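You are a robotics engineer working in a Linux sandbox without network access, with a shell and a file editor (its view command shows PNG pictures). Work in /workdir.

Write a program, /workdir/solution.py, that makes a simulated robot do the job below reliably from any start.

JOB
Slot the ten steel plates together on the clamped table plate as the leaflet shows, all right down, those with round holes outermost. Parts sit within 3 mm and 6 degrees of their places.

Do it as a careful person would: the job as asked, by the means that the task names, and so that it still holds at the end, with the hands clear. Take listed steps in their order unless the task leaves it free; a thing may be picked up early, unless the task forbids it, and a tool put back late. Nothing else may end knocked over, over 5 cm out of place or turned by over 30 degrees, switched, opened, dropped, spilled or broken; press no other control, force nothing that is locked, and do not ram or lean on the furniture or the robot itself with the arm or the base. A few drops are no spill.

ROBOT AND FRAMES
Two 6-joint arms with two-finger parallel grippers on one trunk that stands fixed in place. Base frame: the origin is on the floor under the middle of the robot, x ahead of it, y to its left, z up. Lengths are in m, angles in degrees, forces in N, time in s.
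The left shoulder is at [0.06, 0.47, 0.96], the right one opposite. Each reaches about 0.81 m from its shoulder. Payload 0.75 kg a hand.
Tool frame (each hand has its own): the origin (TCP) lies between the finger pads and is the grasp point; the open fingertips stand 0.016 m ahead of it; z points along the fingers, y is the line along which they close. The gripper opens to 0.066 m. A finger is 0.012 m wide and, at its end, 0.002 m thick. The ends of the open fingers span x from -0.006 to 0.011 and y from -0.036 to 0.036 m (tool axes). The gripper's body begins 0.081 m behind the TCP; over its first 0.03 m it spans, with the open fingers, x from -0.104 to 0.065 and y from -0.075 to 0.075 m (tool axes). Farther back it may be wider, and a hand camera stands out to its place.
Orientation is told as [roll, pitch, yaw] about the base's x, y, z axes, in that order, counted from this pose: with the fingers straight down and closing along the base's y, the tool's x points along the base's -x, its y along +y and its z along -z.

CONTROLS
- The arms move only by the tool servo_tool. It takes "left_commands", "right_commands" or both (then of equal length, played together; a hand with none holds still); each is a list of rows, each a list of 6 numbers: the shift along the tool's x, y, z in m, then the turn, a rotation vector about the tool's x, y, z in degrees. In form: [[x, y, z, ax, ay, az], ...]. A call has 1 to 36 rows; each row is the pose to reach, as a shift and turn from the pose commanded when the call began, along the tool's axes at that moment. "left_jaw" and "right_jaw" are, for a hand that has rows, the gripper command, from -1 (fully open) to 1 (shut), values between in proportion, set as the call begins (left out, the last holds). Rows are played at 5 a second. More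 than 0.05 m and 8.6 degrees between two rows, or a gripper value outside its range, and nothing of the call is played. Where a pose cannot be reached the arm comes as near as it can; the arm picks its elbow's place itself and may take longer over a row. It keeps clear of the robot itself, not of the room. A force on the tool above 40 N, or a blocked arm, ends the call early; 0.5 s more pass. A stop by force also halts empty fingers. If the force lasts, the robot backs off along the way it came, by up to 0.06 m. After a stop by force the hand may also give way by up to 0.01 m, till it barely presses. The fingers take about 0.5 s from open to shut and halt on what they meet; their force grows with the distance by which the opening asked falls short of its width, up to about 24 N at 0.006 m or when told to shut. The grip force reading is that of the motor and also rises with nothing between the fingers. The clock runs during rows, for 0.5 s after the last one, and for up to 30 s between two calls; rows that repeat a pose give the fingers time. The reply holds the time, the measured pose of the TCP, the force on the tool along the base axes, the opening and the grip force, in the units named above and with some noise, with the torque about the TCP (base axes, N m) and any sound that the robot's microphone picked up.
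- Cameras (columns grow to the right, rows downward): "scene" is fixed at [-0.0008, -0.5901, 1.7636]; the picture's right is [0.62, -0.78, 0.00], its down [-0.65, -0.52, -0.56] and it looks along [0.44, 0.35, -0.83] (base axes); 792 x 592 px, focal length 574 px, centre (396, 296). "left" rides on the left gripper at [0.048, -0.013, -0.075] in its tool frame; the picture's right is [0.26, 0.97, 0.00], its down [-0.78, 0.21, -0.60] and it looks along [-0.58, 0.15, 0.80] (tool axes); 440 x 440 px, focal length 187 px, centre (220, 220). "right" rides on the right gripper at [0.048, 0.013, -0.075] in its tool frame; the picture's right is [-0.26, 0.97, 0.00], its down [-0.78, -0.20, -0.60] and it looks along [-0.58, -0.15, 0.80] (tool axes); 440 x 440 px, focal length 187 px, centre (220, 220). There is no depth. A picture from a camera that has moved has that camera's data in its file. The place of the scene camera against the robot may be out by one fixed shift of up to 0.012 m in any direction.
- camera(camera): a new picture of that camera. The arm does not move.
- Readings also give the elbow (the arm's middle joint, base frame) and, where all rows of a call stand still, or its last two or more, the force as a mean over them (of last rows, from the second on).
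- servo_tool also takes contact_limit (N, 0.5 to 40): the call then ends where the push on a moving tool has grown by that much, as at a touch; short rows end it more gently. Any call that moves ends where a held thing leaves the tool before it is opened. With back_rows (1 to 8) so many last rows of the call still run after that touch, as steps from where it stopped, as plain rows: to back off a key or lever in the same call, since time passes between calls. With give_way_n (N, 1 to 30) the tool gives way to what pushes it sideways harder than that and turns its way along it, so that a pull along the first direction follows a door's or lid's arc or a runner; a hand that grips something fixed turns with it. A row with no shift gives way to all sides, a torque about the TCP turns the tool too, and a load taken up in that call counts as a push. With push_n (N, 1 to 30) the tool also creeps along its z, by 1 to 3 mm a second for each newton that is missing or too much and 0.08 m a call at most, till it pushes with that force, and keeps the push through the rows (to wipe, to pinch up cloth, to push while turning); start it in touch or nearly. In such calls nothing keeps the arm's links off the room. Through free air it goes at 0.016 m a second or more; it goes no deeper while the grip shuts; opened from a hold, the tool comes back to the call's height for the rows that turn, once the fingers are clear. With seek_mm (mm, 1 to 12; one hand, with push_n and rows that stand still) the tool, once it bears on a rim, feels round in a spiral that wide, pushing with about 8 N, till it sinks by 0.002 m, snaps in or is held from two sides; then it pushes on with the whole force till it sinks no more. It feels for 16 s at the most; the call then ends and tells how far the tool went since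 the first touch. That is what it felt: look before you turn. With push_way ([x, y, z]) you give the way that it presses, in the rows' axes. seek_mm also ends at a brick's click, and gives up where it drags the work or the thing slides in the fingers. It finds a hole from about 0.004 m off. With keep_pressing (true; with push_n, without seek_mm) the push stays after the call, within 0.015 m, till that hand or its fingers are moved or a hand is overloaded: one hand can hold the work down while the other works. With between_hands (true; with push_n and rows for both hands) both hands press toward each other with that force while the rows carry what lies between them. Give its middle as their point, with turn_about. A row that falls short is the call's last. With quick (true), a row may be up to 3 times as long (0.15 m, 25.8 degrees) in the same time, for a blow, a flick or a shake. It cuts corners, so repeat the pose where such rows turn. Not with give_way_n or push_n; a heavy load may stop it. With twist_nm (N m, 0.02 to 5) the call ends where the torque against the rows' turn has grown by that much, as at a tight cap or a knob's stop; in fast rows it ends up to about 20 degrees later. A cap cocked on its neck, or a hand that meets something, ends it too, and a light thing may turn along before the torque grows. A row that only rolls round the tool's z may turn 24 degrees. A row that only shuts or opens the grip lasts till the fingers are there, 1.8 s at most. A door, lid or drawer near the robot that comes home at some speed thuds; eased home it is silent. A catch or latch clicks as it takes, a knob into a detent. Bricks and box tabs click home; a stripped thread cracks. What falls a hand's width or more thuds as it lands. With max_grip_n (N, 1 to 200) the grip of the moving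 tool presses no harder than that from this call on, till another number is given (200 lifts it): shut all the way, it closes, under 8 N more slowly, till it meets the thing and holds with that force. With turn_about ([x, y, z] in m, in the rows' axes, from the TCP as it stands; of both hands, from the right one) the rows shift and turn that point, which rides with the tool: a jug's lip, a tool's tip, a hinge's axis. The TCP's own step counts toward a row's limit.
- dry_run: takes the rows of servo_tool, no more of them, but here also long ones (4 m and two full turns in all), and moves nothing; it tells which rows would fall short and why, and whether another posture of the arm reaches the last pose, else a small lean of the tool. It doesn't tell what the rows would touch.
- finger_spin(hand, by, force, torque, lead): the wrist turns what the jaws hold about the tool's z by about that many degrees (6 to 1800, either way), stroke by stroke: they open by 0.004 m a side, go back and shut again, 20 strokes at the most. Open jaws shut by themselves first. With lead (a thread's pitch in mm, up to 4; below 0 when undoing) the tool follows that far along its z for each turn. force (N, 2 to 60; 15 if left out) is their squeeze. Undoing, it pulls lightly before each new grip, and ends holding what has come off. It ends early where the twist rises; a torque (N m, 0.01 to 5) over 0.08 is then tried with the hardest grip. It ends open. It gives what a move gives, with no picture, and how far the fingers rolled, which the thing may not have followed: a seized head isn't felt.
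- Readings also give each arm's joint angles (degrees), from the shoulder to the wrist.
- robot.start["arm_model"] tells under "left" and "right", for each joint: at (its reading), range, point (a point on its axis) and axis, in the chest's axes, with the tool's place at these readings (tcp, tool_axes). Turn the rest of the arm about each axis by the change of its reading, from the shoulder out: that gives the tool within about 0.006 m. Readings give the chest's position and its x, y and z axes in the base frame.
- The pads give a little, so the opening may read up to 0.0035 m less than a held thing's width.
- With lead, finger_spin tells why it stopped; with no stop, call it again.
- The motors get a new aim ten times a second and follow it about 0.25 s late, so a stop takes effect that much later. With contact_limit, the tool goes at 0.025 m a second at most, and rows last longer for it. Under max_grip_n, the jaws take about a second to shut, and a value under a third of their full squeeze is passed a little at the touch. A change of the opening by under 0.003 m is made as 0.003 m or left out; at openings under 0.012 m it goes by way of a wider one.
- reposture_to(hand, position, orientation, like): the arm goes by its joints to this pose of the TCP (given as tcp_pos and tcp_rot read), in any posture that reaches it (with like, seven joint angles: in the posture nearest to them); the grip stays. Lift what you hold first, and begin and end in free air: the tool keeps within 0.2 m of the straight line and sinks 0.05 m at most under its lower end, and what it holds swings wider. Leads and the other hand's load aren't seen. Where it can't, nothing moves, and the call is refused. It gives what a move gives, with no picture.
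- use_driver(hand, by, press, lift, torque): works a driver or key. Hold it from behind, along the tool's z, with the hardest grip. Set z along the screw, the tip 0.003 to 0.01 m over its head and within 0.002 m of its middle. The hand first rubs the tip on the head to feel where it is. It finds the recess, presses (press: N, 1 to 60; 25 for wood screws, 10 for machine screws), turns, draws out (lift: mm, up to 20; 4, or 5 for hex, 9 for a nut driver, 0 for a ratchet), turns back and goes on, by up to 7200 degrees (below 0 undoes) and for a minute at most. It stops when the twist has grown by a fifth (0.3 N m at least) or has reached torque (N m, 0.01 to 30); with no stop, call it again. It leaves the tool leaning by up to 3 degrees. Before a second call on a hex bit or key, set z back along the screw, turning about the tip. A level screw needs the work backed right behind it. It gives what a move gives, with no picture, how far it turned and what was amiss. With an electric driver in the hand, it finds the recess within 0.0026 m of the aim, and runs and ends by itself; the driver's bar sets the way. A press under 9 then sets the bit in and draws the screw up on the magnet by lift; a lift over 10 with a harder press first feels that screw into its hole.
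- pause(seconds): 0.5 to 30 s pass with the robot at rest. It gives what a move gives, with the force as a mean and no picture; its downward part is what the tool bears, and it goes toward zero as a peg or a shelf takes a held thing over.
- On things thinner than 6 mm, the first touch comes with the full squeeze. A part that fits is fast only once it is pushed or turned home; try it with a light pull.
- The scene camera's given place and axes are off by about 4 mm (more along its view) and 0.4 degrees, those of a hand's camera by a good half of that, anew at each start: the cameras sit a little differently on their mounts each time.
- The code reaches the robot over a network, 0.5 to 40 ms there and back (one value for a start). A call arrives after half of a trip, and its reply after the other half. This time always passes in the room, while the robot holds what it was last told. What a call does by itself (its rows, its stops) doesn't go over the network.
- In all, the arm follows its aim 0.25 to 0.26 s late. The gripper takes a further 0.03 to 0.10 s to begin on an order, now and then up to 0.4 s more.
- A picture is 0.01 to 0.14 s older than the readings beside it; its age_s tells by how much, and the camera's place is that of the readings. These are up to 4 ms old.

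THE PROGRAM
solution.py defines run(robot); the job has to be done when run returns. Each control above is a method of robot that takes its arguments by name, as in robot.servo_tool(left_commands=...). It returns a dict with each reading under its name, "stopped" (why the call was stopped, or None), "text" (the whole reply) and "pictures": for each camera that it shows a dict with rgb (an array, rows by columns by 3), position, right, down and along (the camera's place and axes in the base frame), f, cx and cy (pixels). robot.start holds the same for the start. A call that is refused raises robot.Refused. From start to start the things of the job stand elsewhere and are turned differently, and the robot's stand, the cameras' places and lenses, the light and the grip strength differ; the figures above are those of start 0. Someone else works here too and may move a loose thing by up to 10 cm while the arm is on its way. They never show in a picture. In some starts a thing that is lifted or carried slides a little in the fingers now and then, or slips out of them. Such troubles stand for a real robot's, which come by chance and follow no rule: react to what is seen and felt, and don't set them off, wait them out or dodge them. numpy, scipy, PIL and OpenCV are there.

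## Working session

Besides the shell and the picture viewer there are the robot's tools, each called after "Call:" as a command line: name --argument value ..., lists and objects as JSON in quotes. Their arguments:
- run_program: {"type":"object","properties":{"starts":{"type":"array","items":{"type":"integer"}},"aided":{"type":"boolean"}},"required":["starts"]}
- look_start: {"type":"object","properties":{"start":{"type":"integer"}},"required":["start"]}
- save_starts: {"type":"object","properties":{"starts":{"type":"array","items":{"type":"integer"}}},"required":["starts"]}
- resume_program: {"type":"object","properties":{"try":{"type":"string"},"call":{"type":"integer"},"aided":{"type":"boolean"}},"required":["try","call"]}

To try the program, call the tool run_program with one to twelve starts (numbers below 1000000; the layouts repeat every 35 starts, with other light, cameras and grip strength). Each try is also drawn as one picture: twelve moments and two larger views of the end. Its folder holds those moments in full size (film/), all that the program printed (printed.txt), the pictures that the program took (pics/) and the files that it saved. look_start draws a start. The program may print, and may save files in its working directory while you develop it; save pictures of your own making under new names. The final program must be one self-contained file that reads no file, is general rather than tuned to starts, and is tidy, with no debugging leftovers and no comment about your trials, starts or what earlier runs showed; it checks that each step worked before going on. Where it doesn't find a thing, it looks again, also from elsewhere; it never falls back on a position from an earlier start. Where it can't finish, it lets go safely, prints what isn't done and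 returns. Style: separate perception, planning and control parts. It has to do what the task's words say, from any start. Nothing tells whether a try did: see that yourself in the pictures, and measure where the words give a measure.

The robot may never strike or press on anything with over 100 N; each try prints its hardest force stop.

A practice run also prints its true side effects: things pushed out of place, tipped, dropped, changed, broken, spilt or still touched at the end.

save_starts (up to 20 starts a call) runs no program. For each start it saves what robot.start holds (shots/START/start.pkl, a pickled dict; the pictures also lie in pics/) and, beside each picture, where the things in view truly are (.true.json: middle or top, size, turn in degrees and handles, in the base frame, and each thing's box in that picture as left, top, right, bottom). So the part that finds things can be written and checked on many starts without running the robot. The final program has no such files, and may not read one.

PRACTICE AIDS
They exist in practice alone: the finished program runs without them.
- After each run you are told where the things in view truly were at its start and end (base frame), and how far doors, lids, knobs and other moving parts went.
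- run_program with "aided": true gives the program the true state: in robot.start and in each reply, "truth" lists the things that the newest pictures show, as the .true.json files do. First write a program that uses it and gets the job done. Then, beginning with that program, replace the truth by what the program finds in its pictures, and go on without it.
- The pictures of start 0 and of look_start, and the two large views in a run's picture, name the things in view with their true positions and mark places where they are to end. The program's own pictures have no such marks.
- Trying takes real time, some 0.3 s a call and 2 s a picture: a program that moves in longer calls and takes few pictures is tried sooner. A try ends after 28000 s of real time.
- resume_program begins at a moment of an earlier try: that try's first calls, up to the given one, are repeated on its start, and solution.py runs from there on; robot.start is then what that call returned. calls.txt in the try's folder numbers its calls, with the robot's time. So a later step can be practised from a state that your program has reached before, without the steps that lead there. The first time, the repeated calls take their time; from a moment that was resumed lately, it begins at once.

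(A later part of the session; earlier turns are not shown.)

```bash
cd /workdir; cat src/f_job.py
```

```text
# ======================================================================================
# Control: a hand at work on a plate, with the other hand's camera looking on
# ======================================================================================
class Hand:
    CARRY, PLAY = 0.085, 0.016
    PERCH, MOST_SLIDE = 14, 0.009

    def __init__(self, arm, sight):
        self.arm, self.sight = arm, sight
        self.helper = None
        self.plate, self.origin, self.span = None, None, THICK
        self.pads = np.eye(4)
        self.watching = False

    # ---- seeing -----------------------------------------------------------------------
    @property
    def place(self):
        return self.arm.tool @ self.plate.local

    @property
    def grip(self):
        return inverse(self.plate.local)

    @property
    def holding(self):
        return bool(self.plate) and self.filled

    @property
    def filled(self):
        """Whether the fingers stand as far apart as the plate's faces, or the edges of a fallen one."""
        return self.span / 2 < self.arm.width < self.span + 0.002

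    def watch(self, seat):
        self.arm.swing(watch_pose(self.arm, seat, self.helper.arm.tool, self.helper.plate))
        self.watching = True

    def overlook(self):
        self.arm.swing(overlook_pose(self.arm, self.sight.table.world))
        self.watching = True

    def rest(self):
        if np.linalg.norm(difference(self.arm.tool, rest_pose(self.arm))[:3]) > 0.04:
            try:
                self.arm.swing(rest_pose(self.arm))
            except Trouble:
                self.arm.move(shift(y=0.03 * self.arm.side, z=0.04) @ self.arm.tool)
                self.arm.swing(rest_pose(self.arm))
        if self.arm.width < OPEN - 0.005:
            self.arm.set_jaw(OPEN)
        self.watching = False

    @property
    def eyes(self):
        return [self.arm] + [self.helper.arm] * self.helper.watching

    def pinched(self, local):
        """A plate's place in the hand, midway between the pads and flat against them."""
        if self.span == HEIGHT:
            return self.pads @ shift(y=-apply(local, MIDDLE)[1]) @ local
        pad = apply(inverse(local), PAD) * (1, 0, 1)
        swing = Rotation.align_vectors([(0, np.sign(local[1, 1]), 0)], [local[:3, 1]])[0].as_matrix()
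        return pose(apply(self.pads, PAD), swing @ local[:3, :3]) @ pose(-pad)

    def see_held(self):
        """Measure how the plate lies in the fingers; it may have slid."""
        plate, before = self.plate, self.pinched(self.plate.local)
        pad, results = apply(inverse(before), PAD), []
        for mm, degrees in (((2, 1.2, 2), (0.7, 1.5, 0.6)), ((8, 1.2, 6), (0.7, 10, 0.6)), ((5, 2, 5), (6, 5, 2))):
            plate.local = before
            seen = self.sight.look(self.eyes, plate, about(pad, spread(mm, degrees)))
            results.append((seen - 0.03 * len(results), plate.local))
            if seen > CLEARLY_SEEN:
                break
        seen, plate.local = max(results, key=lambda result: result[0])
        if seen < FAINTLY_SEEN:
            plate.local = before
            raise Trouble('the plate is not seen in the %s hand' % self.arm.hand)

    def slide_since(self, before):
        """How far the plate has slid down in the fingers from this place in them, as their own camera shows it."""
        plate, pad = self.plate, apply(inverse(before), PAD)
        guesses = [before @ pose(pad) @ turn('y', -np.sign(pad[0]) * droop) @ pose(-pad) @ shift(z=-slide)
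                   for slide, droop in ((0, 0), (0.012, 6), (0.012, 28))]
        self.sight.glance(self.arm, plate, about(pad, spread((2, 0.2, 3), (0.4, 3, 0.4))), guesses)
        slide, plate.local = apply(self.grip, PAD)[2] - pad[2], before
        return slide

    def see_standing(self, plate, mm, degrees, guesses=None):
        return self.sight.look(self.eyes, plate, spread(mm, degrees), guesses)

    def see_leaning(self, plate, upright):
        """Find a long plate that stands in this place or leans from it."""
        foot = shift(0, THICK / 2, -TAB_DEPTH)
        guesses = [upright @ foot @ turn('x', -tilt) @ inverse(foot) for tilt in (0, 7, 14, -8)]
        if self.see_standing(plate, (1.5, 1.5, 2.5), (2.5, 1.5, 1), guesses) < SEEN:
            raise Trouble('a long plate got away from the fingers')

    # ---- moving a held plate ----------------------------------------------------------
    def loads(self, support=0.0):
        """The plate's weight, less what it rests on bears."""
        return [((support - self.plate.shape.weight) * UP, apply(self.plate.local, MIDDLE))]

    def bring(self, *places, support=0.0, touching=False, **options):
        self.arm.move(*[place @ self.grip for place in places], loads=self.loads(support),
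                      free=not (support or touching), **options)

    def braced(self, place_at):
        """The place_at(tilt) that the arm reaches with its shoulder at rest."""
        return place_at(braced_tilt(self.arm, lambda tilt: place_at(tilt) @ self.grip))

    def steer(self, place_at, speed=0.02, **options):
        """Move a long plate with the shoulder at rest, since it cannot lift it this far out. The tilt gives way."""
        self.bring(self.braced(place_at), speed=speed, resting=[SHOULDER], **options)

    def descend(self, place_at, tilt, bend):
        """Bring a long plate down at this tilt, or at the one that the reach or the weak shoulder calls for."""
        tilt = least_tilt(self.arm, lambda tilt: place_at(tilt) @ self.grip, tilt, bend)
        if self.arm.bends(place_at(tilt) @ self.grip)[0] > self.arm.angles[SHOULDER]:
            self.bring(place_at(tilt), speed=0.04)
        else:
            self.steer(place_at, 0.04)

    def offsets(self, place):
        """How far the plate's lower corners are from where they would be in this place: along, across, up."""
        corners = [(x, 0, 0) for x in (-0.075, 0.075)]
        return apply(inverse(place) @ self.place, corners) - corners

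    def carry(self, place, tilt=0, bend=BENT):
        """Lift the plate out and carry it over the others to above this place."""
        arm, start, table = self.arm, self.place, self.sight.table.world
        if self.plate.length == LONG and start[2, 3] > table[2, 3] + 0.11:
            return self.descend(tilting(arm, shift(z=self.CARRY) @ place), tilt, bend)
        rubbing = self.plate.length == SHORT and self.sight.over_table(start) and not arm.can_raise(self.loads(-3))
        strong = self.plate.length == SHORT or arm.can_raise(self.loads())
        top = table[2, 3] + self.CARRY if strong else self.origin[2, 3] + HEIGHT + TAB_DEPTH + 0.014

        def raised(spot, height):
            return shift(z=height - spot[2, 3]) @ spot

        for height, speed in ((min(start[2, 3] + 0.032, top), 0.04), (top, 0.1)):
            if strong and not rubbing:
                self.bring(in_reach(arm, raised(start, height), self.grip), speed=speed, touching=height < top)
            else:
                self.steer(tilting(arm, raised(start, height), rubbing * HEIGHT / 2), 0.04, touching=True)
            if self.span == THICK and np.linalg.norm(difference(self.origin, start)[:3]) < 0.012:
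                self.check_lift(start)
        if strong:
            self.bring(in_reach(arm, raised(place, top), self.grip, tilt, bend), speed=0.12)
        else:
            for spot in (between(start, place, 0.5), place):
                self.steer(tilting(arm, raised(spot, top)), 0.12, touching=True)

    def check_lift(self, start):
        """A plate that sticks, or has slid to the fingertips, is not carried off but let go where it stood."""
        plate, slide = self.plate, self.slide_since(self.plate.local)
        stuck = plate.length == LONG and self.place[2, 3] < start[2, 3] + 0.015
        if stuck or slide > self.MOST_SLIDE:
            self.bring(shift(z=0.6 * slide) @ start, speed=0.03, support=plate.shape.weight)
            self.let_go()
            plate.local = self.origin
            self.withdraw(plate)
            raise Trouble('a plate sticks in its slots' if stuck else 'a plate slid in the %s hand' % self.arm.hand)

    def show(self, seat):
        if not self.helper.watching:
            self.helper.watch(seat)
        self.see_held()
        self.pads = shift(0, apply(self.plate.local, apply(self.grip, PAD) * (1, 0, 1))[1], 0)

    # ---- taking and letting go --------------------------------------------------------
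    def reach_for(self, plate, grip, pivot):
        """Bring the open fingers down astride a plate, so that they can tilt it about the pivot's height."""
        arm, grip = self.arm, grip @ inverse(self.pads)
        bend = WELL_BENT if plate.parked else STRETCHED if plate.fallen else BENT
        self.span = HEIGHT if plate.fallen else THICK

        def above(height):
            level = HEIGHT if height and not plate.fallen else pivot
            return in_reach(arm, shift(z=height) @ righted(plate.world, level), grip, 0, bend, level) @ grip

        if np.linalg.norm(difference(arm.tool, above(0.09))[3:]) > 45 * DEG:
            arm.swing(above(0.11))
        arm.move(above(0.09), above(0.04), speed=0.15, jaw=self.span + self.PLAY)
        for height in (0.02, 0.0):
            if self.sight.look([arm], plate, spread(1.0, 0.5), steady=True) < SEEN:
                raise Trouble('the plate is not where it was')
            arm.move(above(height), speed=0.04, free=not plate.fallen)
            if plate.fallen and arm.tool[2, 3] > above(height)[2, 3] + 0.016:
                raise DeadEnd('something bars the way to a fallen plate')
        for _ in range(5):
            if abs(arm.tool[2, 3] - above(0)[2, 3]) > 0.003 and not plate.fallen:
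                arm.nudge(above(0))

    def close_on(self, plate):
        self.arm.set_jaw(0)
        if not self.filled:
            self.arm.set_jaw(self.span + self.PLAY)
            raise Trouble('the %s hand did not get hold of the plate' % self.arm.hand)
        self.sight.update_hands()
        plate.attach(self.sight.hands[self.arm])
        plate.local = self.pinched(plate.local)
        self.plate = plate

    def take(self, plate, grip):
        self.reach_for(plate, grip, (plate.parked or plate.fallen) * HEIGHT / 2)
        self.origin = plate.world
        self.close_on(plate)
        if self.helper.plate is plate:
            self.take_over()
        self.sight.glance(self.arm, plate, about(apply(self.grip, PAD), spread((0.3, 1.5, 0.3), (0.5, 0.2, 0.5))))

    def let_go(self):
        self.sight.update_hands()
        self.plate.attach(None)
        self.plate = None
        self.arm.set_jaw(FORK - THICK + self.span)
        self.arm.loads = []

    def rise(self, place, height, **options):
        """Raise the empty hand, tilting it about a plate's place if the reach calls for it."""
        grip = inverse(place) @ self.arm.tool
        self.arm.move(in_reach(self.arm, shift(z=height) @ place, grip, 0, STRETCHED) @ grip, **options)

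    def withdraw(self, plate):
        self.rise(plate.world, 0.04, speed=0.04, jaw=self.span + self.PLAY - 0.003)

    def leave(self, place):
        self.helper.rest()
        self.rise(place, 0.05)

    def retreat(self):
        """Draw the empty hand up out of whatever it is in, and back."""
        tool = self.arm.tool
        height = self.sight.table.world[2, 3] + 0.14 - tool[2, 3] if self.sight.table else 0
        if height > 0:
            heading = np.arctan2(tool[1, 1], tool[0, 1]) / DEG + 90
            self.rise(pose(tool[:3, 3]) @ turn('z', heading), height, speed=0.04)
        self.rest()

    def put_back(self):
        """Put the plate where it was taken from, or, failing that, on whatever is under it."""
        plate = self.plate
        try:
            self.helper.rest()
            if self.span == HEIGHT:
                return self.lay_back()
            self.carry(self.origin)
            if plate.parked:
                self.show(self.origin)
                return self.park(self.origin)
            self.lower_into_rack()
        except Trouble:
            if self.plate:
                down = shift(z=min(self.sight.table.world[2, 3] - self.place[2, 3], 0))
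                with suppress(Trouble):
                    self.arm.send([down @ self.arm.command], contact_limit=18)
        if self.plate:
            self.let_go()
            self.withdraw(plate)

    def lower_into_rack(self):
        for _ in range(3):
            hover = in_reach(self.arm, shift(z=0.018) @ self.origin, self.grip)
            self.bring(hover, speed=0.04)
            self.see_held()
            self.align(hover, (0.003, 0.0008, 0.003))
            self.bring(in_reach(self.arm, self.origin, self.grip), speed=0.02, support=self.plate.shape.weight)
            if self.offsets(self.origin)[:, 2].max() < 0.005:
                return

    # ---- fallen plates ----------------------------------------------------------------
    def grip_on_edges(self, plate, offset, leans):
        sight, spot = self.sight, plate.world @ shift(offset, 0, HEIGHT / 2)
        gap = difference(sight.table.world, spot)[2] - THICK / 2 if sight.over_table(spot, HEIGHT / 2) else 1
        return edge_grip(self.arm, plate.upright, offset, leans, gap, sight.besides(plate))

    def lifting_grip(self, plate, offset):
        return self.grip_on_edges(plate, offset, (-1, 12))

    def offering_grip(self, plate, place):
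        """The grip, if any, at a fallen plate's middle for holding it up in this place."""
        if plate.world[2, 1] * side_to(self.arm, place) < 0:
            plate.local = plate.local @ turn('z', 180)
        return self.lifting_grip(plate, -0.009 * way_to(self.helper.arm, place) * (plate.length == LONG))

    def haul_plan(self, plate):
        """The grip and the route for dragging a plate that lies on the table plate, if there are both."""
        arm, sight, table = self.arm, self.sight, self.sight.table.world
        grip = self.grip_on_edges(plate, near_end(arm, table, plate), (12, 19, 26))
        places = sight.in_the_way(plate) and haul_route(arm, table, plate, sight.besides(plate))
        return (grip, places) if places and grip is not None else None

    def haul(self, plate, grip, places):
        """Take a fallen plate by its near end, raise that end and drag the plate through these places."""
        end = np.sign(grip[0, 3]) * plate.length / 2
        self.take(plate, grip)
        starts = [heeled(between(self.origin, places[0], share), end, 8) for share in (0, 0.2, 0.4, 0.6)]
        start = [place for place in starts if self.arm.reaches(place @ self.grip, STRETCHED)][:1]
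        try:
            raised = [heeled(place, end, 8) for place in places]
            self.bring(*start, *raised, speed=0.04, support=plate.shape.weight / 2)
            self.bring(heeled(places[-1], end, 3 * (plate.length == LONG)), speed=0.03, support=plate.shape.weight)
        finally:
            self.let_go()
            self.withdraw(plate)

    def pick_up(self, plate, grip):
        """Take a fallen plate by its edges, draw it in until the shoulder can lift it, and raise it."""
        self.take(plate, grip)
        self.carry(self.origin)
        for place in [drawn_in(self.arm, self.place, degrees) for degrees in range(0, 41, 10)]:
            if not self.arm.can_raise(self.loads(-0.5)):
                self.bring(place, resting=[SHOULDER], touching=True)
        self.bring(aloft(self.arm, self.origin), speed=0.12)

    def turn_over(self, place):
        """Raise a plate that is held by its edges, wheel it round to lie as in this place, and bring it over that."""
        self.bring(aloft(self.arm, self.place), speed=0.12)
        self.arm.wheel(aloft(self.arm, place) @ self.grip)
        self.bring(in_reach(self.arm, shift(z=0.07) @ place, self.grip), speed=0.12)

    def offer(self, place):
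        """Hold the plate up near this place, and upright as the other hand's camera shows it."""
        self.helper.rest()
        self.sight.glance(self.arm, self.plate, about(MIDDLE, spread((2, 3, 1), (4, 2, 6))))
        self.turn_over(place)
        self.bring(place)
        self.helper.watch(place)
        for mm, degrees in ((8, 4), (3, 1.5)):
            if self.sight.look([self.helper.arm], self.plate, about(MIDDLE, spread(mm, degrees))) < SEEN:
                raise Trouble('the plate is not seen in the %s hand' % self.arm.hand)
            self.bring(turned_like(self.arm, self.place, place), speed=0.04, resting=[SHOULDER])
        self.sight.look([self.helper.arm], self.plate, about(MIDDLE, spread(1.5, 0.7)))
        self.helper.rest()

    def take_over(self):
        """Take up the weight of the plate that both hands hold, and draw the other hand away."""
        giver = self.helper.arm
        self.origin, self.helper.plate = self.plate.seat, None
        try:
            self.bring(self.place, touching=True)
        finally:
            giver.move(giver.tool, loads=[], free=False, jaw=OPEN)
            giver.move(giver.tool @ shift(z=-0.07))
            self.helper.rest()

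    def lay_back(self):
        plate = self.plate
        if not plate.fallen:
            self.turn_over(self.origin)
        self.bring(*[in_reach(self.arm, shift(z=height) @ self.origin, self.grip) for height in (0.07, 0.02)])
        self.bring(in_reach(self.arm, self.origin, self.grip), speed=0.03, support=plate.shape.weight)
        self.let_go()
        self.withdraw(plate)

    # ---- long plates ------------------------------------------------------------------
    def set_down(self, spot, across, bend):
        """Stand a long plate on the low edges of its tabs, tilted toward the robot."""
        self.descend(lambda tilt: perched(spot, tilt, 0, 0.016), self.PERCH, bend)
        self.see_held()
        self.steer(lambda tilt: perched(spot, tilt, across, 0.006))
        self.creep(spot, across, 0.006)
        self.steer(lambda tilt: perched(spot, tilt, across, 0), support=self.plate.shape.weight)

    def tabs_in(self, seat):
        edges = tab_edges(self.place, seat)
        return edges[:, 2].max() < -0.0018 and np.abs(edges[:, 1]).max() < 0.004

    def creep(self, seat, across, height=None):
        """Edge the tabs' low edges to this far across their slots: at a height, or sliding on what bears them."""
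        for _ in range(8):
            edges = tab_edges(self.place, seat)
            level = height or edges[:, 2].mean() - 0.0001
            miss = edges - TAB_EDGES * (1, 0, 0) - (0, across, level)
            if (np.abs(miss) < (0.0006, 0.0006, 0.003)).all() or edges[:, 2].max() < -0.003:
                return
            self.arm.nudge(self.braced(lambda tilt: perched(seat, tilt, across, level)) @ self.grip)

    def drag_in(self, seat):
        """Draw the tabs across their slots until both have dropped in."""
        for attempt in range(8):
            edges = tab_edges(self.place, seat)
            if edges[:, 1].max() > 0.0027 or abs(edges[:, 0].mean()) > 0.0013 or attempt % 3 == 2:
                self.creep(seat, 0.0)
            self.creep(seat, 0.0026)
            across = np.clip(tab_edges(self.place, seat)[:, 1].mean(), 0.001, 0.003)
            self.steer(lambda tilt: perched(seat, tilt, across, -0.0035), support=self.plate.shape.weight + 1)
            self.see_held()
            if self.tabs_in(seat):
                return
        raise Trouble('the tabs of a long plate did not go into their slots')

    def fork(self, tips, lean, speed=0.015):
        """Move the open fingers astride a long plate. Shoulder and elbow rest, as they are too coarse for this."""
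        tools = [fork_pose(self.arm, tip, lean, self.pads) for tip in tips]
        self.arm.move(*tools, speed=speed, free=False, resting=[SHOULDER, ELBOW])

    def stand_up(self, plate, offset, lean, loose=False):
        """Push a leaning plate upright with the open fingers: it sinks into its slots or, if loose, stands free."""
        across = 0.002 + 0.001 * loose if tilt_of(plate.world) > 0 else 0.006
        for _ in range(5):
            upright = standing(plate.world, plate.seat) if loose else plate.seat
            self.fork([fork_tip(upright, offset, lean, across, 0.015)], lean)
            self.see_leaning(plate, upright)
            if abs(tilt_of(plate.world)) < 2.7:
                break
            across -= 0.0005 * tilt_of(plate.world)

    def shift_grip(self, old, new, lean):
        """Stand a long plate free on its tabs, pass the open fingers along it and take it again near its end."""
        plate = self.plate
        self.let_go()
        self.stand_up(plate, old, lean, loose=True)
        self.arm.set_jaw(THICK + self.PLAY)
        upright = standing(plate.world, plate.seat)
        way = np.linspace((old, 0.005, 0.015), (new, 0.008, 0.021), 5)
        self.fork([fork_tip(upright, offset, lean, across, depth) for offset, across, depth in way], lean, 0.03)
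        self.see_leaning(plate, upright)
        self.close_on(plate)

    def slide_home(self, seat):
        """Line a long plate up with its seat, clear of the clamps, and slide it along on its tabs."""
        self.see_held()
        for along in tab_edges(self.place, seat)[:, 0].mean() * np.array([1, 0.7, 0.4, 0.07]):
            spot = seat @ shift(along)
            self.steer(lambda tilt: perched(spot, tilt, 0.001, 0), support=self.plate.shape.weight)
            edges = tab_edges(self.place, spot)
            if abs(edges[:, 0].mean()) > 0.012:
                raise Trouble('a long plate does not slide')
            if edges[:, 1].min() < -0.002:
                self.creep(spot, 0.001)
        self.see_held()

    # ---- short plates -----------------------------------------------------------------
    def align(self, place, tolerance):
        for _ in range(5):
            self.bring(place, speed=0.025)
            if (np.abs(self.offsets(place)) < tolerance).all():
                break

    def pass_level(self, place, level, tolerance):
        """Lower the plate past a level at which edges meet, gently enough to leave the grip as it is."""
        for _ in range(5):
            above = shift(z=level + 0.013) @ place
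            if self.place[2, 3] < above[2, 3] and not self.arm.can_raise(self.loads(-3)):
                self.steer(tilting(self.arm, above, HEIGHT / 2), 0.04, touching=True)
            else:
                self.bring(above, speed=0.04, touching=True)
            self.see_held()
            self.align(shift(z=level + 0.005) @ place, tolerance)
            self.bring(shift(z=level - 0.005) @ place, speed=0.015, support=0.5)
            self.see_held()
            if self.offsets(place)[:, 2].max() > level - 0.002:
                self.bring(shift(z=level - 0.007) @ place, speed=0.015, support=self.plate.shape.weight)
                self.see_held()
            if self.offsets(place)[:, 2].max() < level - 0.002:
                return
        raise Trouble('a short plate did not go down')

    def release_height(self, place):
        others = self.sight.besides(self.plate)
        return next(height for height in np.arange(0, 0.05, 0.002)
                    if clearance(gripper_skin(shift(z=height) @ place @ self.grip, FORK), others) > 0.003)

    def park(self, station):
        """Hang a short plate across the long ones, between their slots."""
        place = in_reach(self.arm, station, self.grip, 0, WELL_BENT, HEIGHT / 2)
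        self.pass_level(place, HEIGHT / 2, (0.0008, 0.003, 0.003))
        self.bring(shift(z=self.release_height(place)) @ place, speed=0.02, support=self.plate.shape.weight / 2)
        plate, aside = self.plate, apply(inverse(station) @ self.place, MIDDLE)[1]
        self.let_go()
        plate.local, plate.parked = station @ shift(0, aside, 0), True
        self.withdraw(plate)
        self.see_standing(plate, (1, 3, 2), (0.5, 1, 1.5))

    def slot_in(self, seat):
        """Lower a short plate into the long ones' slots, as far as the fingers have room."""
        for level in (HEIGHT, HEIGHT / 2):
            self.pass_level(seat, level, (0.0008, 0.0008, 0.003))
        self.bring(shift(z=self.release_height(seat)) @ seat, speed=0.02, support=self.plate.shape.weight / 2)

    def push_down(self, plate, grip):
        """Take a short plate that sticks in its slots by the very edge and push it home."""
        self.take(plate, shift(z=2 * GRIP_DEPTH) @ grip)
        self.bring(plate.seat, speed=0.02, support=plate.shape.weight + 8)
        self.let_go()
```

```bash
cd /workdir; cat src/d_sight.py
```

```text
# ======================================================================================
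# Perception: finding the parts, and keeping track of them and of the hands
# ======================================================================================
FAINTLY_SEEN, SEEN, CLEARLY_SEEN = 0.30, 0.36, 0.48


class Plate(Frame):
    def __init__(self, local, length, holed=False):
        super().__init__(local, shape=PLATE_SHAPES[length, holed])
        self.length, self.holed = length, holed
        self.seat, self.parked, self.likely = None, False, True

    def set_holed(self, holed):
        self.holed, self.shape = holed, PLATE_SHAPES[self.length, holed]

    def attach(self, parent):
        world = self.world
        self.parent, self.local = parent, inverse(parent.world) @ world if parent else world

    def face(self, place):
        """Of the plate's two like frames, take the one that is turned least from this place."""
        if self.world[:3, 0] @ place[:3, 0] < 0:
            self.local = self.local @ turn('z', 180)

    @property
    def corners(self):
        return [(x, 0, 0) for x in (-self.length / 2, self.length / 2)]

    @property
    def fallen(self):
        return abs(tilt_of(self.world)) > 45

    @property
    def upright(self):
        """The plate's place, were it stood up about its middle."""
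        return righted(self.world, HEIGHT / 2)

    @property
    def down(self):
        """Whether both ends of the plate are right down in its seat."""
        offsets = apply(inverse(self.seat) @ self.world, self.corners) - self.corners
        return np.abs(offsets[:, :2]).max() < 0.0035 and offsets[:, 2].max() < 0.0025

    def overlaps(self, other):
        along, across, _ = np.abs(apply(inverse(other.world) @ self.world, [(0, 0, HEIGHT)])[0])
        return self.fallen == other.fallen and across < 0.015 and along < (self.length + other.length) / 2 - 0.01

    def abreast(self, other):
        """Whether two plates stand side by side, as in one rack."""
        along, _, up = np.abs(apply(inverse(other.world) @ self.world, self.corners)).T
        return np.abs(along - other.length / 2).max() < 0.012 and up.max() < 0.005

    def matches(self, other):
        return self.length == other.length and np.linalg.norm(self.world[:2, 3] - other.world[:2, 3]) < 0.008


def support(views, parts, solids):
    """How well the views show the parts' edges, from 0 to 1."""
    values = np.concatenate([[]] + [Outline(view, part, solids).support() for view in views for part in parts])
    return values.sum() / (len(values) + 5)


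def evidence(views, plate, solids):
    """How much speaks for a plate's being in its place, less what speaks against it."""
    return sum((Outline(view, plate, solids).support() - 0.25).sum() for view in views)


def sweep(view, image, centre, span, cell, step, response):
    """Draw an image onto a level plane, turned step by step, and list the peaks of a response: (value, pose)."""
    camera, size = view.frame.world, int(span / cell)
    lens = np.array([[view.focal, 0, view.centre[0]], [0, view.focal, view.centre[1]], [0, 0, 1]])
    pixels = np.dstack([*np.meshgrid(*map(np.arange, view.size)), np.ones_like(image)])
    rays = pixels @ (camera[:3, :3] @ np.linalg.inv(lens)).T
    usable = (view.hidden == 0) & (rays[..., 2] < -0.35 * np.linalg.norm(rays, axis=2))
    layers, peaks = np.dstack([image, usable]).astype(np.float32), []
    for yaw in np.arange(0, 180, step):
        plane = pose(centre) @ turn('z', yaw) @ shift(-span / 2, -span / 2)
        warp = lens @ (inverse(camera) @ plane)[:3, [0, 1, 3]] * (cell, cell, 1)
        level = cv2.warpPerspective(layers, warp, (size, size), flags=cv2.WARP_INVERSE_MAP | cv2.INTER_LINEAR)
        values = response(level[..., 0], level[..., 1] > 0.99)
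        tops = np.argwhere((values == cv2.dilate(values, np.ones((9, 31)))) & (values > 0.1))
        tops = tops[np.argsort(-values[tuple(tops.T)])[:20]]
        peaks += [(values[row, column], plane @ shift(column * cell, row * cell)) for row, column in tops]
    return peaks


def best_distinct(peaks, alike, count):
    distinct = []
    for _, thing in sorted(peaks, key=lambda peak: -peak[0]):
        if len(distinct) < count and not any(alike(thing, other) for other in distinct):
            distinct.append(thing)
    return distinct


def box_mean(image, cell, width, height):
    return cv2.blur(image.astype(np.float32), (int(width / cell) | 1, int(height / cell) | 1))


def table_candidates(view):
    """Places at which yellow spots lie like the table plate's clamps."""
    cell = 0.004

    def response(yellow, usable):
        spots = np.maximum(box_mean(yellow, cell, 0.02, 0.02) - box_mean(yellow, cell, 0.05, 0.05), 0)
        spots = cv2.dilate(view.saturate(spots / 3) * (box_mean(usable, cell, 0.05, 0.05) > 0.99), np.ones((3, 3)))
        clamps = np.sort([np.roll(spots, (-round(y / cell), -round(x / cell)), (0, 1)) for x, y in CLAMPS], axis=0)
        return clamps[:3].mean(0) - 2 * np.maximum(box_mean(yellow, cell, 0.14, 0.14), 0)

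    yellow = view.image() @ np.float32((0.5, 0.5, -1))
    peaks = [peak for level in np.arange(0.6, 0.95, 0.04)
             for peak in sweep(view, yellow, (0.55, 0, level), 1.1, cell, 3, response)]
    return best_distinct(peaks, lambda a, b: np.linalg.norm(difference(a, b) * (1, 1, 1, 0, 0, 0.1)) < 0.06, 6)


def plate_candidates(view, level):
    """Plates whose top edges would be the thin warm or bright lines in a view."""
    cell, found = 0.002, []
    ahead = view.frame.world[:3, 3] + 0.15 * view.frame.world[:3, 2]
    image = view.image() @ np.float32((2, 0, -1))
    for length in (LONG, SHORT):
        def response(warmth, usable):
            ridge = np.maximum(warmth - np.maximum(np.roll(warmth, 3, 0), np.roll(warmth, -3, 0)), 0)
            inner = cv2.erode(usable.astype(np.uint8), np.ones((7, 1)))
            ridge = cv2.dilate(view.saturate(ridge / 4) * inner, np.ones((2, 1)))
            end, reach = box_mean(ridge, cell, 0.024, cell), int((length / 2 + 0.018) / cell)
            return box_mean(ridge, cell, length, cell) - 0.4 * (np.roll(end, reach, 1) + np.roll(end, -reach, 1))

        peaks = sweep(view, image, (*ahead[:2], level + HEIGHT), 0.8, cell, 1.5, response)
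        plates = [(value, Plate(place @ shift(z=-HEIGHT), length)) for value, place in peaks if value > 0.3]
        found += best_distinct(plates, Plate.overlaps, 9)
    return found


class Sight:
    """What is known of the table plate, the plates and the hands, kept up to date from pictures."""

    def __init__(self, robot, arms):
        self.robot = robot
        self.hands = {arm: Frame(arm.reading) for arm in arms}
        self.cameras = {arm: Frame(inverse(arm.reading) @ camera_pose(robot.start['pictures'][arm.hand]), hand)
                        for arm, hand in self.hands.items()}
        self.table, self.plates, self.slotted, self.views = None, [], [], []

    @property
    def parts(self):
        return [self.table] + self.plates

    @property
    def loose(self):
        return [plate for plate in self.plates if plate not in self.slotted]

    @property
    def unbraced(self):
        """The long plates that can lean in their slots, since no short one holds them yet."""
        return self.slotted if all(plate.length == LONG for plate in self.slotted) else []

    def besides(self, plate):
        return [other for other in self.plates if other is not plate]

    def over_table(self, place, margin=0.0):
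        return (np.abs(difference(self.table.world, place)[:2]) < np.array(TABLE_SIZE[:2]) / 2 + margin).all()

    def in_the_way(self, plate):
        return plate.fallen and self.over_table(plate.upright, HEIGHT / 2)

    def taken_up(self, place):
        """Whether a plate that lay in this place would be inside the table plate or a slotted one."""
        middle = place @ pose(MIDDLE)
        offsets = [np.abs(difference(plate.world, middle)[:3]) / (plate.length / 2, 0.015, 0.035)
                   for plate in self.slotted]
        sunk = self.over_table(middle) and difference(self.table.world, middle)[2] < -0.001
        return sunk or any(offset.max() < 1 for offset in offsets)

    def update_hands(self):
        for arm, hand in self.hands.items():
            tool, covariance = arm.believed()
            hand.expect(tool, covariance + spread(1.5, 0.6))

    def hand_view(self, arm):
        view = View(self.robot.camera(camera=arm.hand)['pictures'][arm.hand], self.cameras[arm])
        for other, hand in self.hands.items():
            for piece in fingers(other.width) + ([] if other is arm else GRIPPER_BODY):
                view.hide(apply(hand.world, piece), 6 if other is arm else 4)
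        return view

    def scene_view(self):
        picture = self.robot.camera(camera='scene')['pictures']['scene']
        return View(picture, Frame(camera_pose(picture)))

    def find_table(self, view, tilt=0.3):
        """Look for the table plate in a view whose camera may be tilted by so many degrees."""
        found = [(0, None)]
        for place in table_candidates(view):
            table = Frame(place, shape=TABLE_SHAPE)
            table.expect(place, spread((15, 15, 25), (tilt, tilt, 2.5)))
            Fit([view], [table], [table], [table]).search()
            found.append((support([view], [table], [table]), table))
        seen, table = max(found, key=lambda entry: entry[0])
        if seen > 0.45:
            yaw = (np.arctan2(table.local[1, 0], table.local[0, 0]) / DEG + 90) % 180 - 90
            self.table = Frame(pose(table.local[:3, 3]) @ turn('z', yaw), shape=TABLE_SHAPE)
        return self.table

    def register(self, view, hand, parts):
        """Find a hand's true pose from the parts at rest in its picture. A pose far off needs better evidence."""
        expected, covariance = hand.expected, hand.covariance
        Fit([view], parts, [hand], self.parts).search()
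        near, seen = hand.local, support([view], parts, self.parts)
        if seen < CLEARLY_SEEN:
            hand.expect(expected, covariance * 6)
            Fit([view], parts, [hand], self.parts).search()
            if support([view], parts, self.parts) > max(seen + 0.06, CLEARLY_SEEN - 0.04):
                return True
            hand.expect(expected, covariance)
        hand.local = near if seen > FAINTLY_SEEN else expected
        return seen > FAINTLY_SEEN

    def locate(self, plate, covariance, guesses=None):
        """Fit a plate to the last pictures, starting from each guess. A later guess has to do clearly better."""
        found = []
        for guess in guesses or [plate.local]:
            plate.expect(guess, covariance)
            Fit(self.views, [plate], [plate], self.parts).search()
            found.append((evidence(self.views, plate, self.parts) - 2 * bool(found), guess, plate.local))
        _, plate.expected, plate.local = max(found, key=lambda entry: entry[0])

    def glance(self, arm, plate, covariance, guesses=None):
        """Find a held plate from its own hand's camera alone."""
        self.update_hands()
        self.views = [self.hand_view(arm)]
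        self.locate(plate, covariance, guesses)

    def look(self, arms, plate=None, covariance=None, guesses=None, steady=False):
        """Place these hands' cameras against the parts at rest, and find one plate. Returns how well it shows."""
        self.update_hands()
        resting = [part for part in self.parts if steady or part is not plate]
        views = {arm: self.hand_view(arm) for arm in arms}
        arms = [arm for arm in arms if self.register(views[arm], self.hands[arm], resting)]
        self.views, free = [views[arm] for arm in arms], [self.hands[arm] for arm in arms]
        if not arms:
            return 0
        for other in self.unbraced:
            if other is not plate and support(self.views, [other], self.parts) < SEEN:
                self.examine(other)
        if plate:
            self.locate(plate, covariance, guesses)
        fit = Fit(self.views, self.parts, free + [plate] * bool(plate), self.parts)
        fit.refine((2, 1.5, 1.5))
        for k, arm in enumerate(arms):
            doubt = max(CLEARLY_SEEN - support([self.views[k]], self.parts, self.parts), 0) * 10
            own = fit.covariance[6 * k:6 * k + 6, 6 * k:6 * k + 6]
            arm.error.add(arm.reading, arm.load, free[k].local, own + spread(2 * doubt, 0.7 * doubt))
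        return min(support([view], [plate] if plate else resting, self.parts) for view in self.views)

    def examine(self, plate):
        """Find in the last pictures whether a slotted plate sits well, leans (long) or stands proud (short)."""
        def score(state):
            plate.local = plate.seat @ state
            return evidence(self.views, plate, self.parts)

        if plate.length == LONG:
            faults = [turn('x', way * lean) for way in (-1, 1) for lean in np.arange(6.5, 13, 1.5)]
        else:
            faults = [shift(z=height) @ turn('y', slant) for height in np.arange(0.002, 0.0201, 0.002)
                      for slant in np.array([-1, -0.5, 0, 0.5, 1]) * height / 0.075 / DEG]
            faults = [fault for fault in faults if apply(fault, [(-0.085, 0, 0), (0.085, 0, 0)])[:, 2].max() > 0.003]
        states, top = [np.eye(4)] + faults, (0, 0, HEIGHT)
        so_far = min(states, key=lambda state: np.linalg.norm(apply(plate.seat @ state, top) - apply(plate.world, top)))
        best = max(states, key=score)
        score(best if score(best) > score(so_far) + 3 else so_far)

    def hanging_place(self, station):
        """Where along the long plates the last pictures speak most for a short one that hangs as at this station."""
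        plates = [Plate(station @ shift(y=y), SHORT) for y in np.arange(-LONG / 2, LONG / 2, 0.002)]
        return max(plates, key=lambda plate: evidence(self.views, plate, self.slotted + [plate])).world

    def finds_in(self, plate, seat):
        """Whether the last pictures show a plate in this seat."""
        plate.local = plate.seat = seat
        self.examine(plate)
        usual = support(self.views, [self.table] + self.slotted, self.parts)
        return support(self.views, [plate], self.parts) > max(0.8 * usual, SEEN)


class Survey:
    """Finds the loose plates anew, from several pictures of the hands' cameras.

    The places where plates were last seen are tried as well, and so are those where an upset one may have got to.
    """
    COUNTS = {LONG: len(LONG_SEATS), SHORT: len(SHORT_SEATS)}

    def __init__(self, sight, upset):
        self.sight, self.upset = sight, upset
        self.hints = [plate for plate in sight.loose + upset if plate.likely]
        self.views, self.guesses = [], []
        sight.plates = list(sight.slotted)

    def add_view(self, arm):
        sight = self.sight
        if not sight.look([arm]):
            return
        view, hand = sight.views[0], Frame(sight.hands[arm].local)
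        hand.expected, hand.covariance = sight.hands[arm].expected, sight.hands[arm].covariance
        view.frame = Frame(sight.cameras[arm].local, hand)
        self.views.append(view)
        levels = [plate.world[2, 3] for plate in sight.loose
                  if plate.likely and not plate.fallen and not sight.over_table(plate.world)]
        candidates = plate_candidates(view, np.median(levels or sight.table.world[2, 3] - TAB_DEPTH))
        for plate in candidates + [Plate(hint.world, hint.length) for hint in self.hints]:
            if not any(map(plate.overlaps, sight.slotted)) and not any(map(plate.matches, sight.loose)):
                plate.expect(plate.local, spread((7, 3, 3), (0.7, 0.3, 1.0)))
                Fit([view], [plate], [plate], self.solids(plate)).search()
                self.guesses.append(plate)
        view.maps.clear()
        self.update()

    def add_fallen(self):
        """Try whether an upset plate has toppled: onto what it stood on, onto the others' tops or off to the bench."""
        landings = [(TAB_DEPTH, 0, 0), (HEIGHT, 0, 0), (-2 * TAB_DEPTH, 0.04, 0), (-2 * TAB_DEPTH, -0.1, 0)]
        landings += [(TAB_DEPTH, 0.025, skew) for skew in (-18, -9, 9, 18)]
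        places = best_distinct([(0, upset) for upset in self.upset], Plate.matches, len(self.upset))
        for upset, (level, slide, skew), way in product(places, landings, (-90, 90)):
            place = upset.upright @ turn('z', skew)
            place[2, 3] = self.sight.table.world[2, 3] + level
            plate = Plate(place @ turn('x', way) @ shift(z=slide), upset.length, upset.holed)
            plate.expect(plate.local, about(MIDDLE, spread((10, 6, 18), (5, 4, 1.5))))
            views = sorted(self.views, key=lambda view: len(Outline(view, plate, self.solids(plate))))[-3:]
            Fit(views, [plate], [plate], self.solids(plate)).search()
            self.guesses.append(plate)
            for view in set(self.views) - set(views):
                view.maps.clear()
        self.update()

    def update(self):
        sight = self.sight
        for _ in range(2):
            self.choose()
            Fit(self.views, sight.parts, [view.frame.parent for view in self.views] + sight.loose, sight.parts).refine()

    def solids(self, plate):
        return [plate] + [other for other in self.sight.plates if not plate.overlaps(other)]

    def refit(self, plate):
        """Fit a guess to all pictures; it may be off by a slot, or lean. Returns its evidence and support."""
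        def score(place):
            plate.local = place
            return evidence(self.views, plate, self.solids(plate))

        def seen(place):
            plate.local = place
            return support(self.views, [plate], self.solids(plate))

        def fitted(place, degrees):
            plate.expect(place, about((0, 0, HEIGHT), spread(5, degrees)))
            Fit(self.views, [plate], [plate], self.solids(plate)).refine((3, 2, 1.5))
            return plate.local

        def in_step(place):
            return max((place @ shift(count * PITCH) for count in (0, -1, 1)), key=score)

        if plate.fallen:
            return score(fitted(in_step(plate.local), 2)), seen(plate.local)
        yaw = np.arctan2(plate.local[1, 0], plate.local[0, 0]) / DEG
        upright = pose(apply(plate.local, (0, 0, HEIGHT))) @ turn('z', yaw) @ shift(z=-HEIGHT)
        best = fitted(in_step(upright), (0.7, 0.2, 1))
        if any(map(plate.overlaps, self.upset)) and 0.25 < seen(best) < 0.55:
            leans = [best @ shift(z=HEIGHT) @ turn('x', lean) @ shift(z=-HEIGHT) for lean in (-9, -5, 5, 9)]
            leaning = fitted(max(leans, key=score), (3, 2, 2))
            if seen(leaning) > seen(best) + 0.08:
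                best = leaning
        return score(best), seen(best)

    def choose(self):
        """Keep as many guesses as there are plates: those that all pictures bear out best, stray ones last."""
        fits = {plate: self.refit(plate) for plate in self.guesses}
        fits = {plate: fit for plate, fit in fits.items() if not (plate.fallen and self.sight.taken_up(plate.world))}
        self.guesses = [plate for plate, (value, _) in fits.items() if value > 0]
        by_chance = np.clip(0.35 - 0.005 * len(self.views), 0.28, 0.33)
        ranked = [(value * (2 * seen) ** 3 if plate.fallen else value, plate) for plate, (value, seen) in fits.items()
                  if value > (90 if plate.fallen else 10) and seen > by_chance + 0.1 * plate.fallen]
        found = best_distinct(ranked, Plate.overlaps, len(ranked))
        for plate in found:
            plate.likely = plate.fallen or sum(map(plate.abreast, found)) > 1 or any(map(plate.overlaps, self.hints))
        strays = [plate for plate in found if not plate.likely and fits[plate][1] > SEEN]
        chosen = self.sight.slotted + [plate for plate in found if plate.likely] + strays
        self.sight.plates = [plate for length, count in self.COUNTS.items()
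                             for plate in [plate for plate in chosen if plate.length == length][:count]]

    def holes(self, plate):
        """How well the pictures show round holes in a plate."""
        plate.set_holed(True)
        seen = []
        for view in self.views:
            eye = apply(inverse(plate.world), view.frame.world[:3, 3])
            if abs(eye[1]) > 0.3 * np.linalg.norm(eye):
                outline = Outline(view, plate, self.sight.parts, 1.5)
                seen += list(outline.support()[plate.shape.loop[outline.index] > 0])
        return sum(seen) / (len(seen) + 10)

    def complete(self):
        """Whether all plates are found in two pictures each, and the holed ones clearly told from the rest."""
        sight, clear = self.sight, True
        for length, count in self.COUNTS.items():
            plates = [plate for plate in sight.plates if plate.length == length]
            holes = [self.holes(plate) if plate in sight.loose else float(plate.holed) for plate in plates]
            plain, holed = sorted([0] * 3 + holes)[-3:-1]
            for plate, seen in zip(plates, holes):
                plate.set_holed(seen >= max(holed, 0.22))
            clear &= len(plates) == count and holed > max(1.4 * plain, 0.22)
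        sightings = [sum(support([view], [plate], sight.parts) > SEEN for view in self.views) for plate in sight.loose]
        return clear and min(sightings, default=2) >= 2 and all(plate.likely for plate in sight.loose)
```

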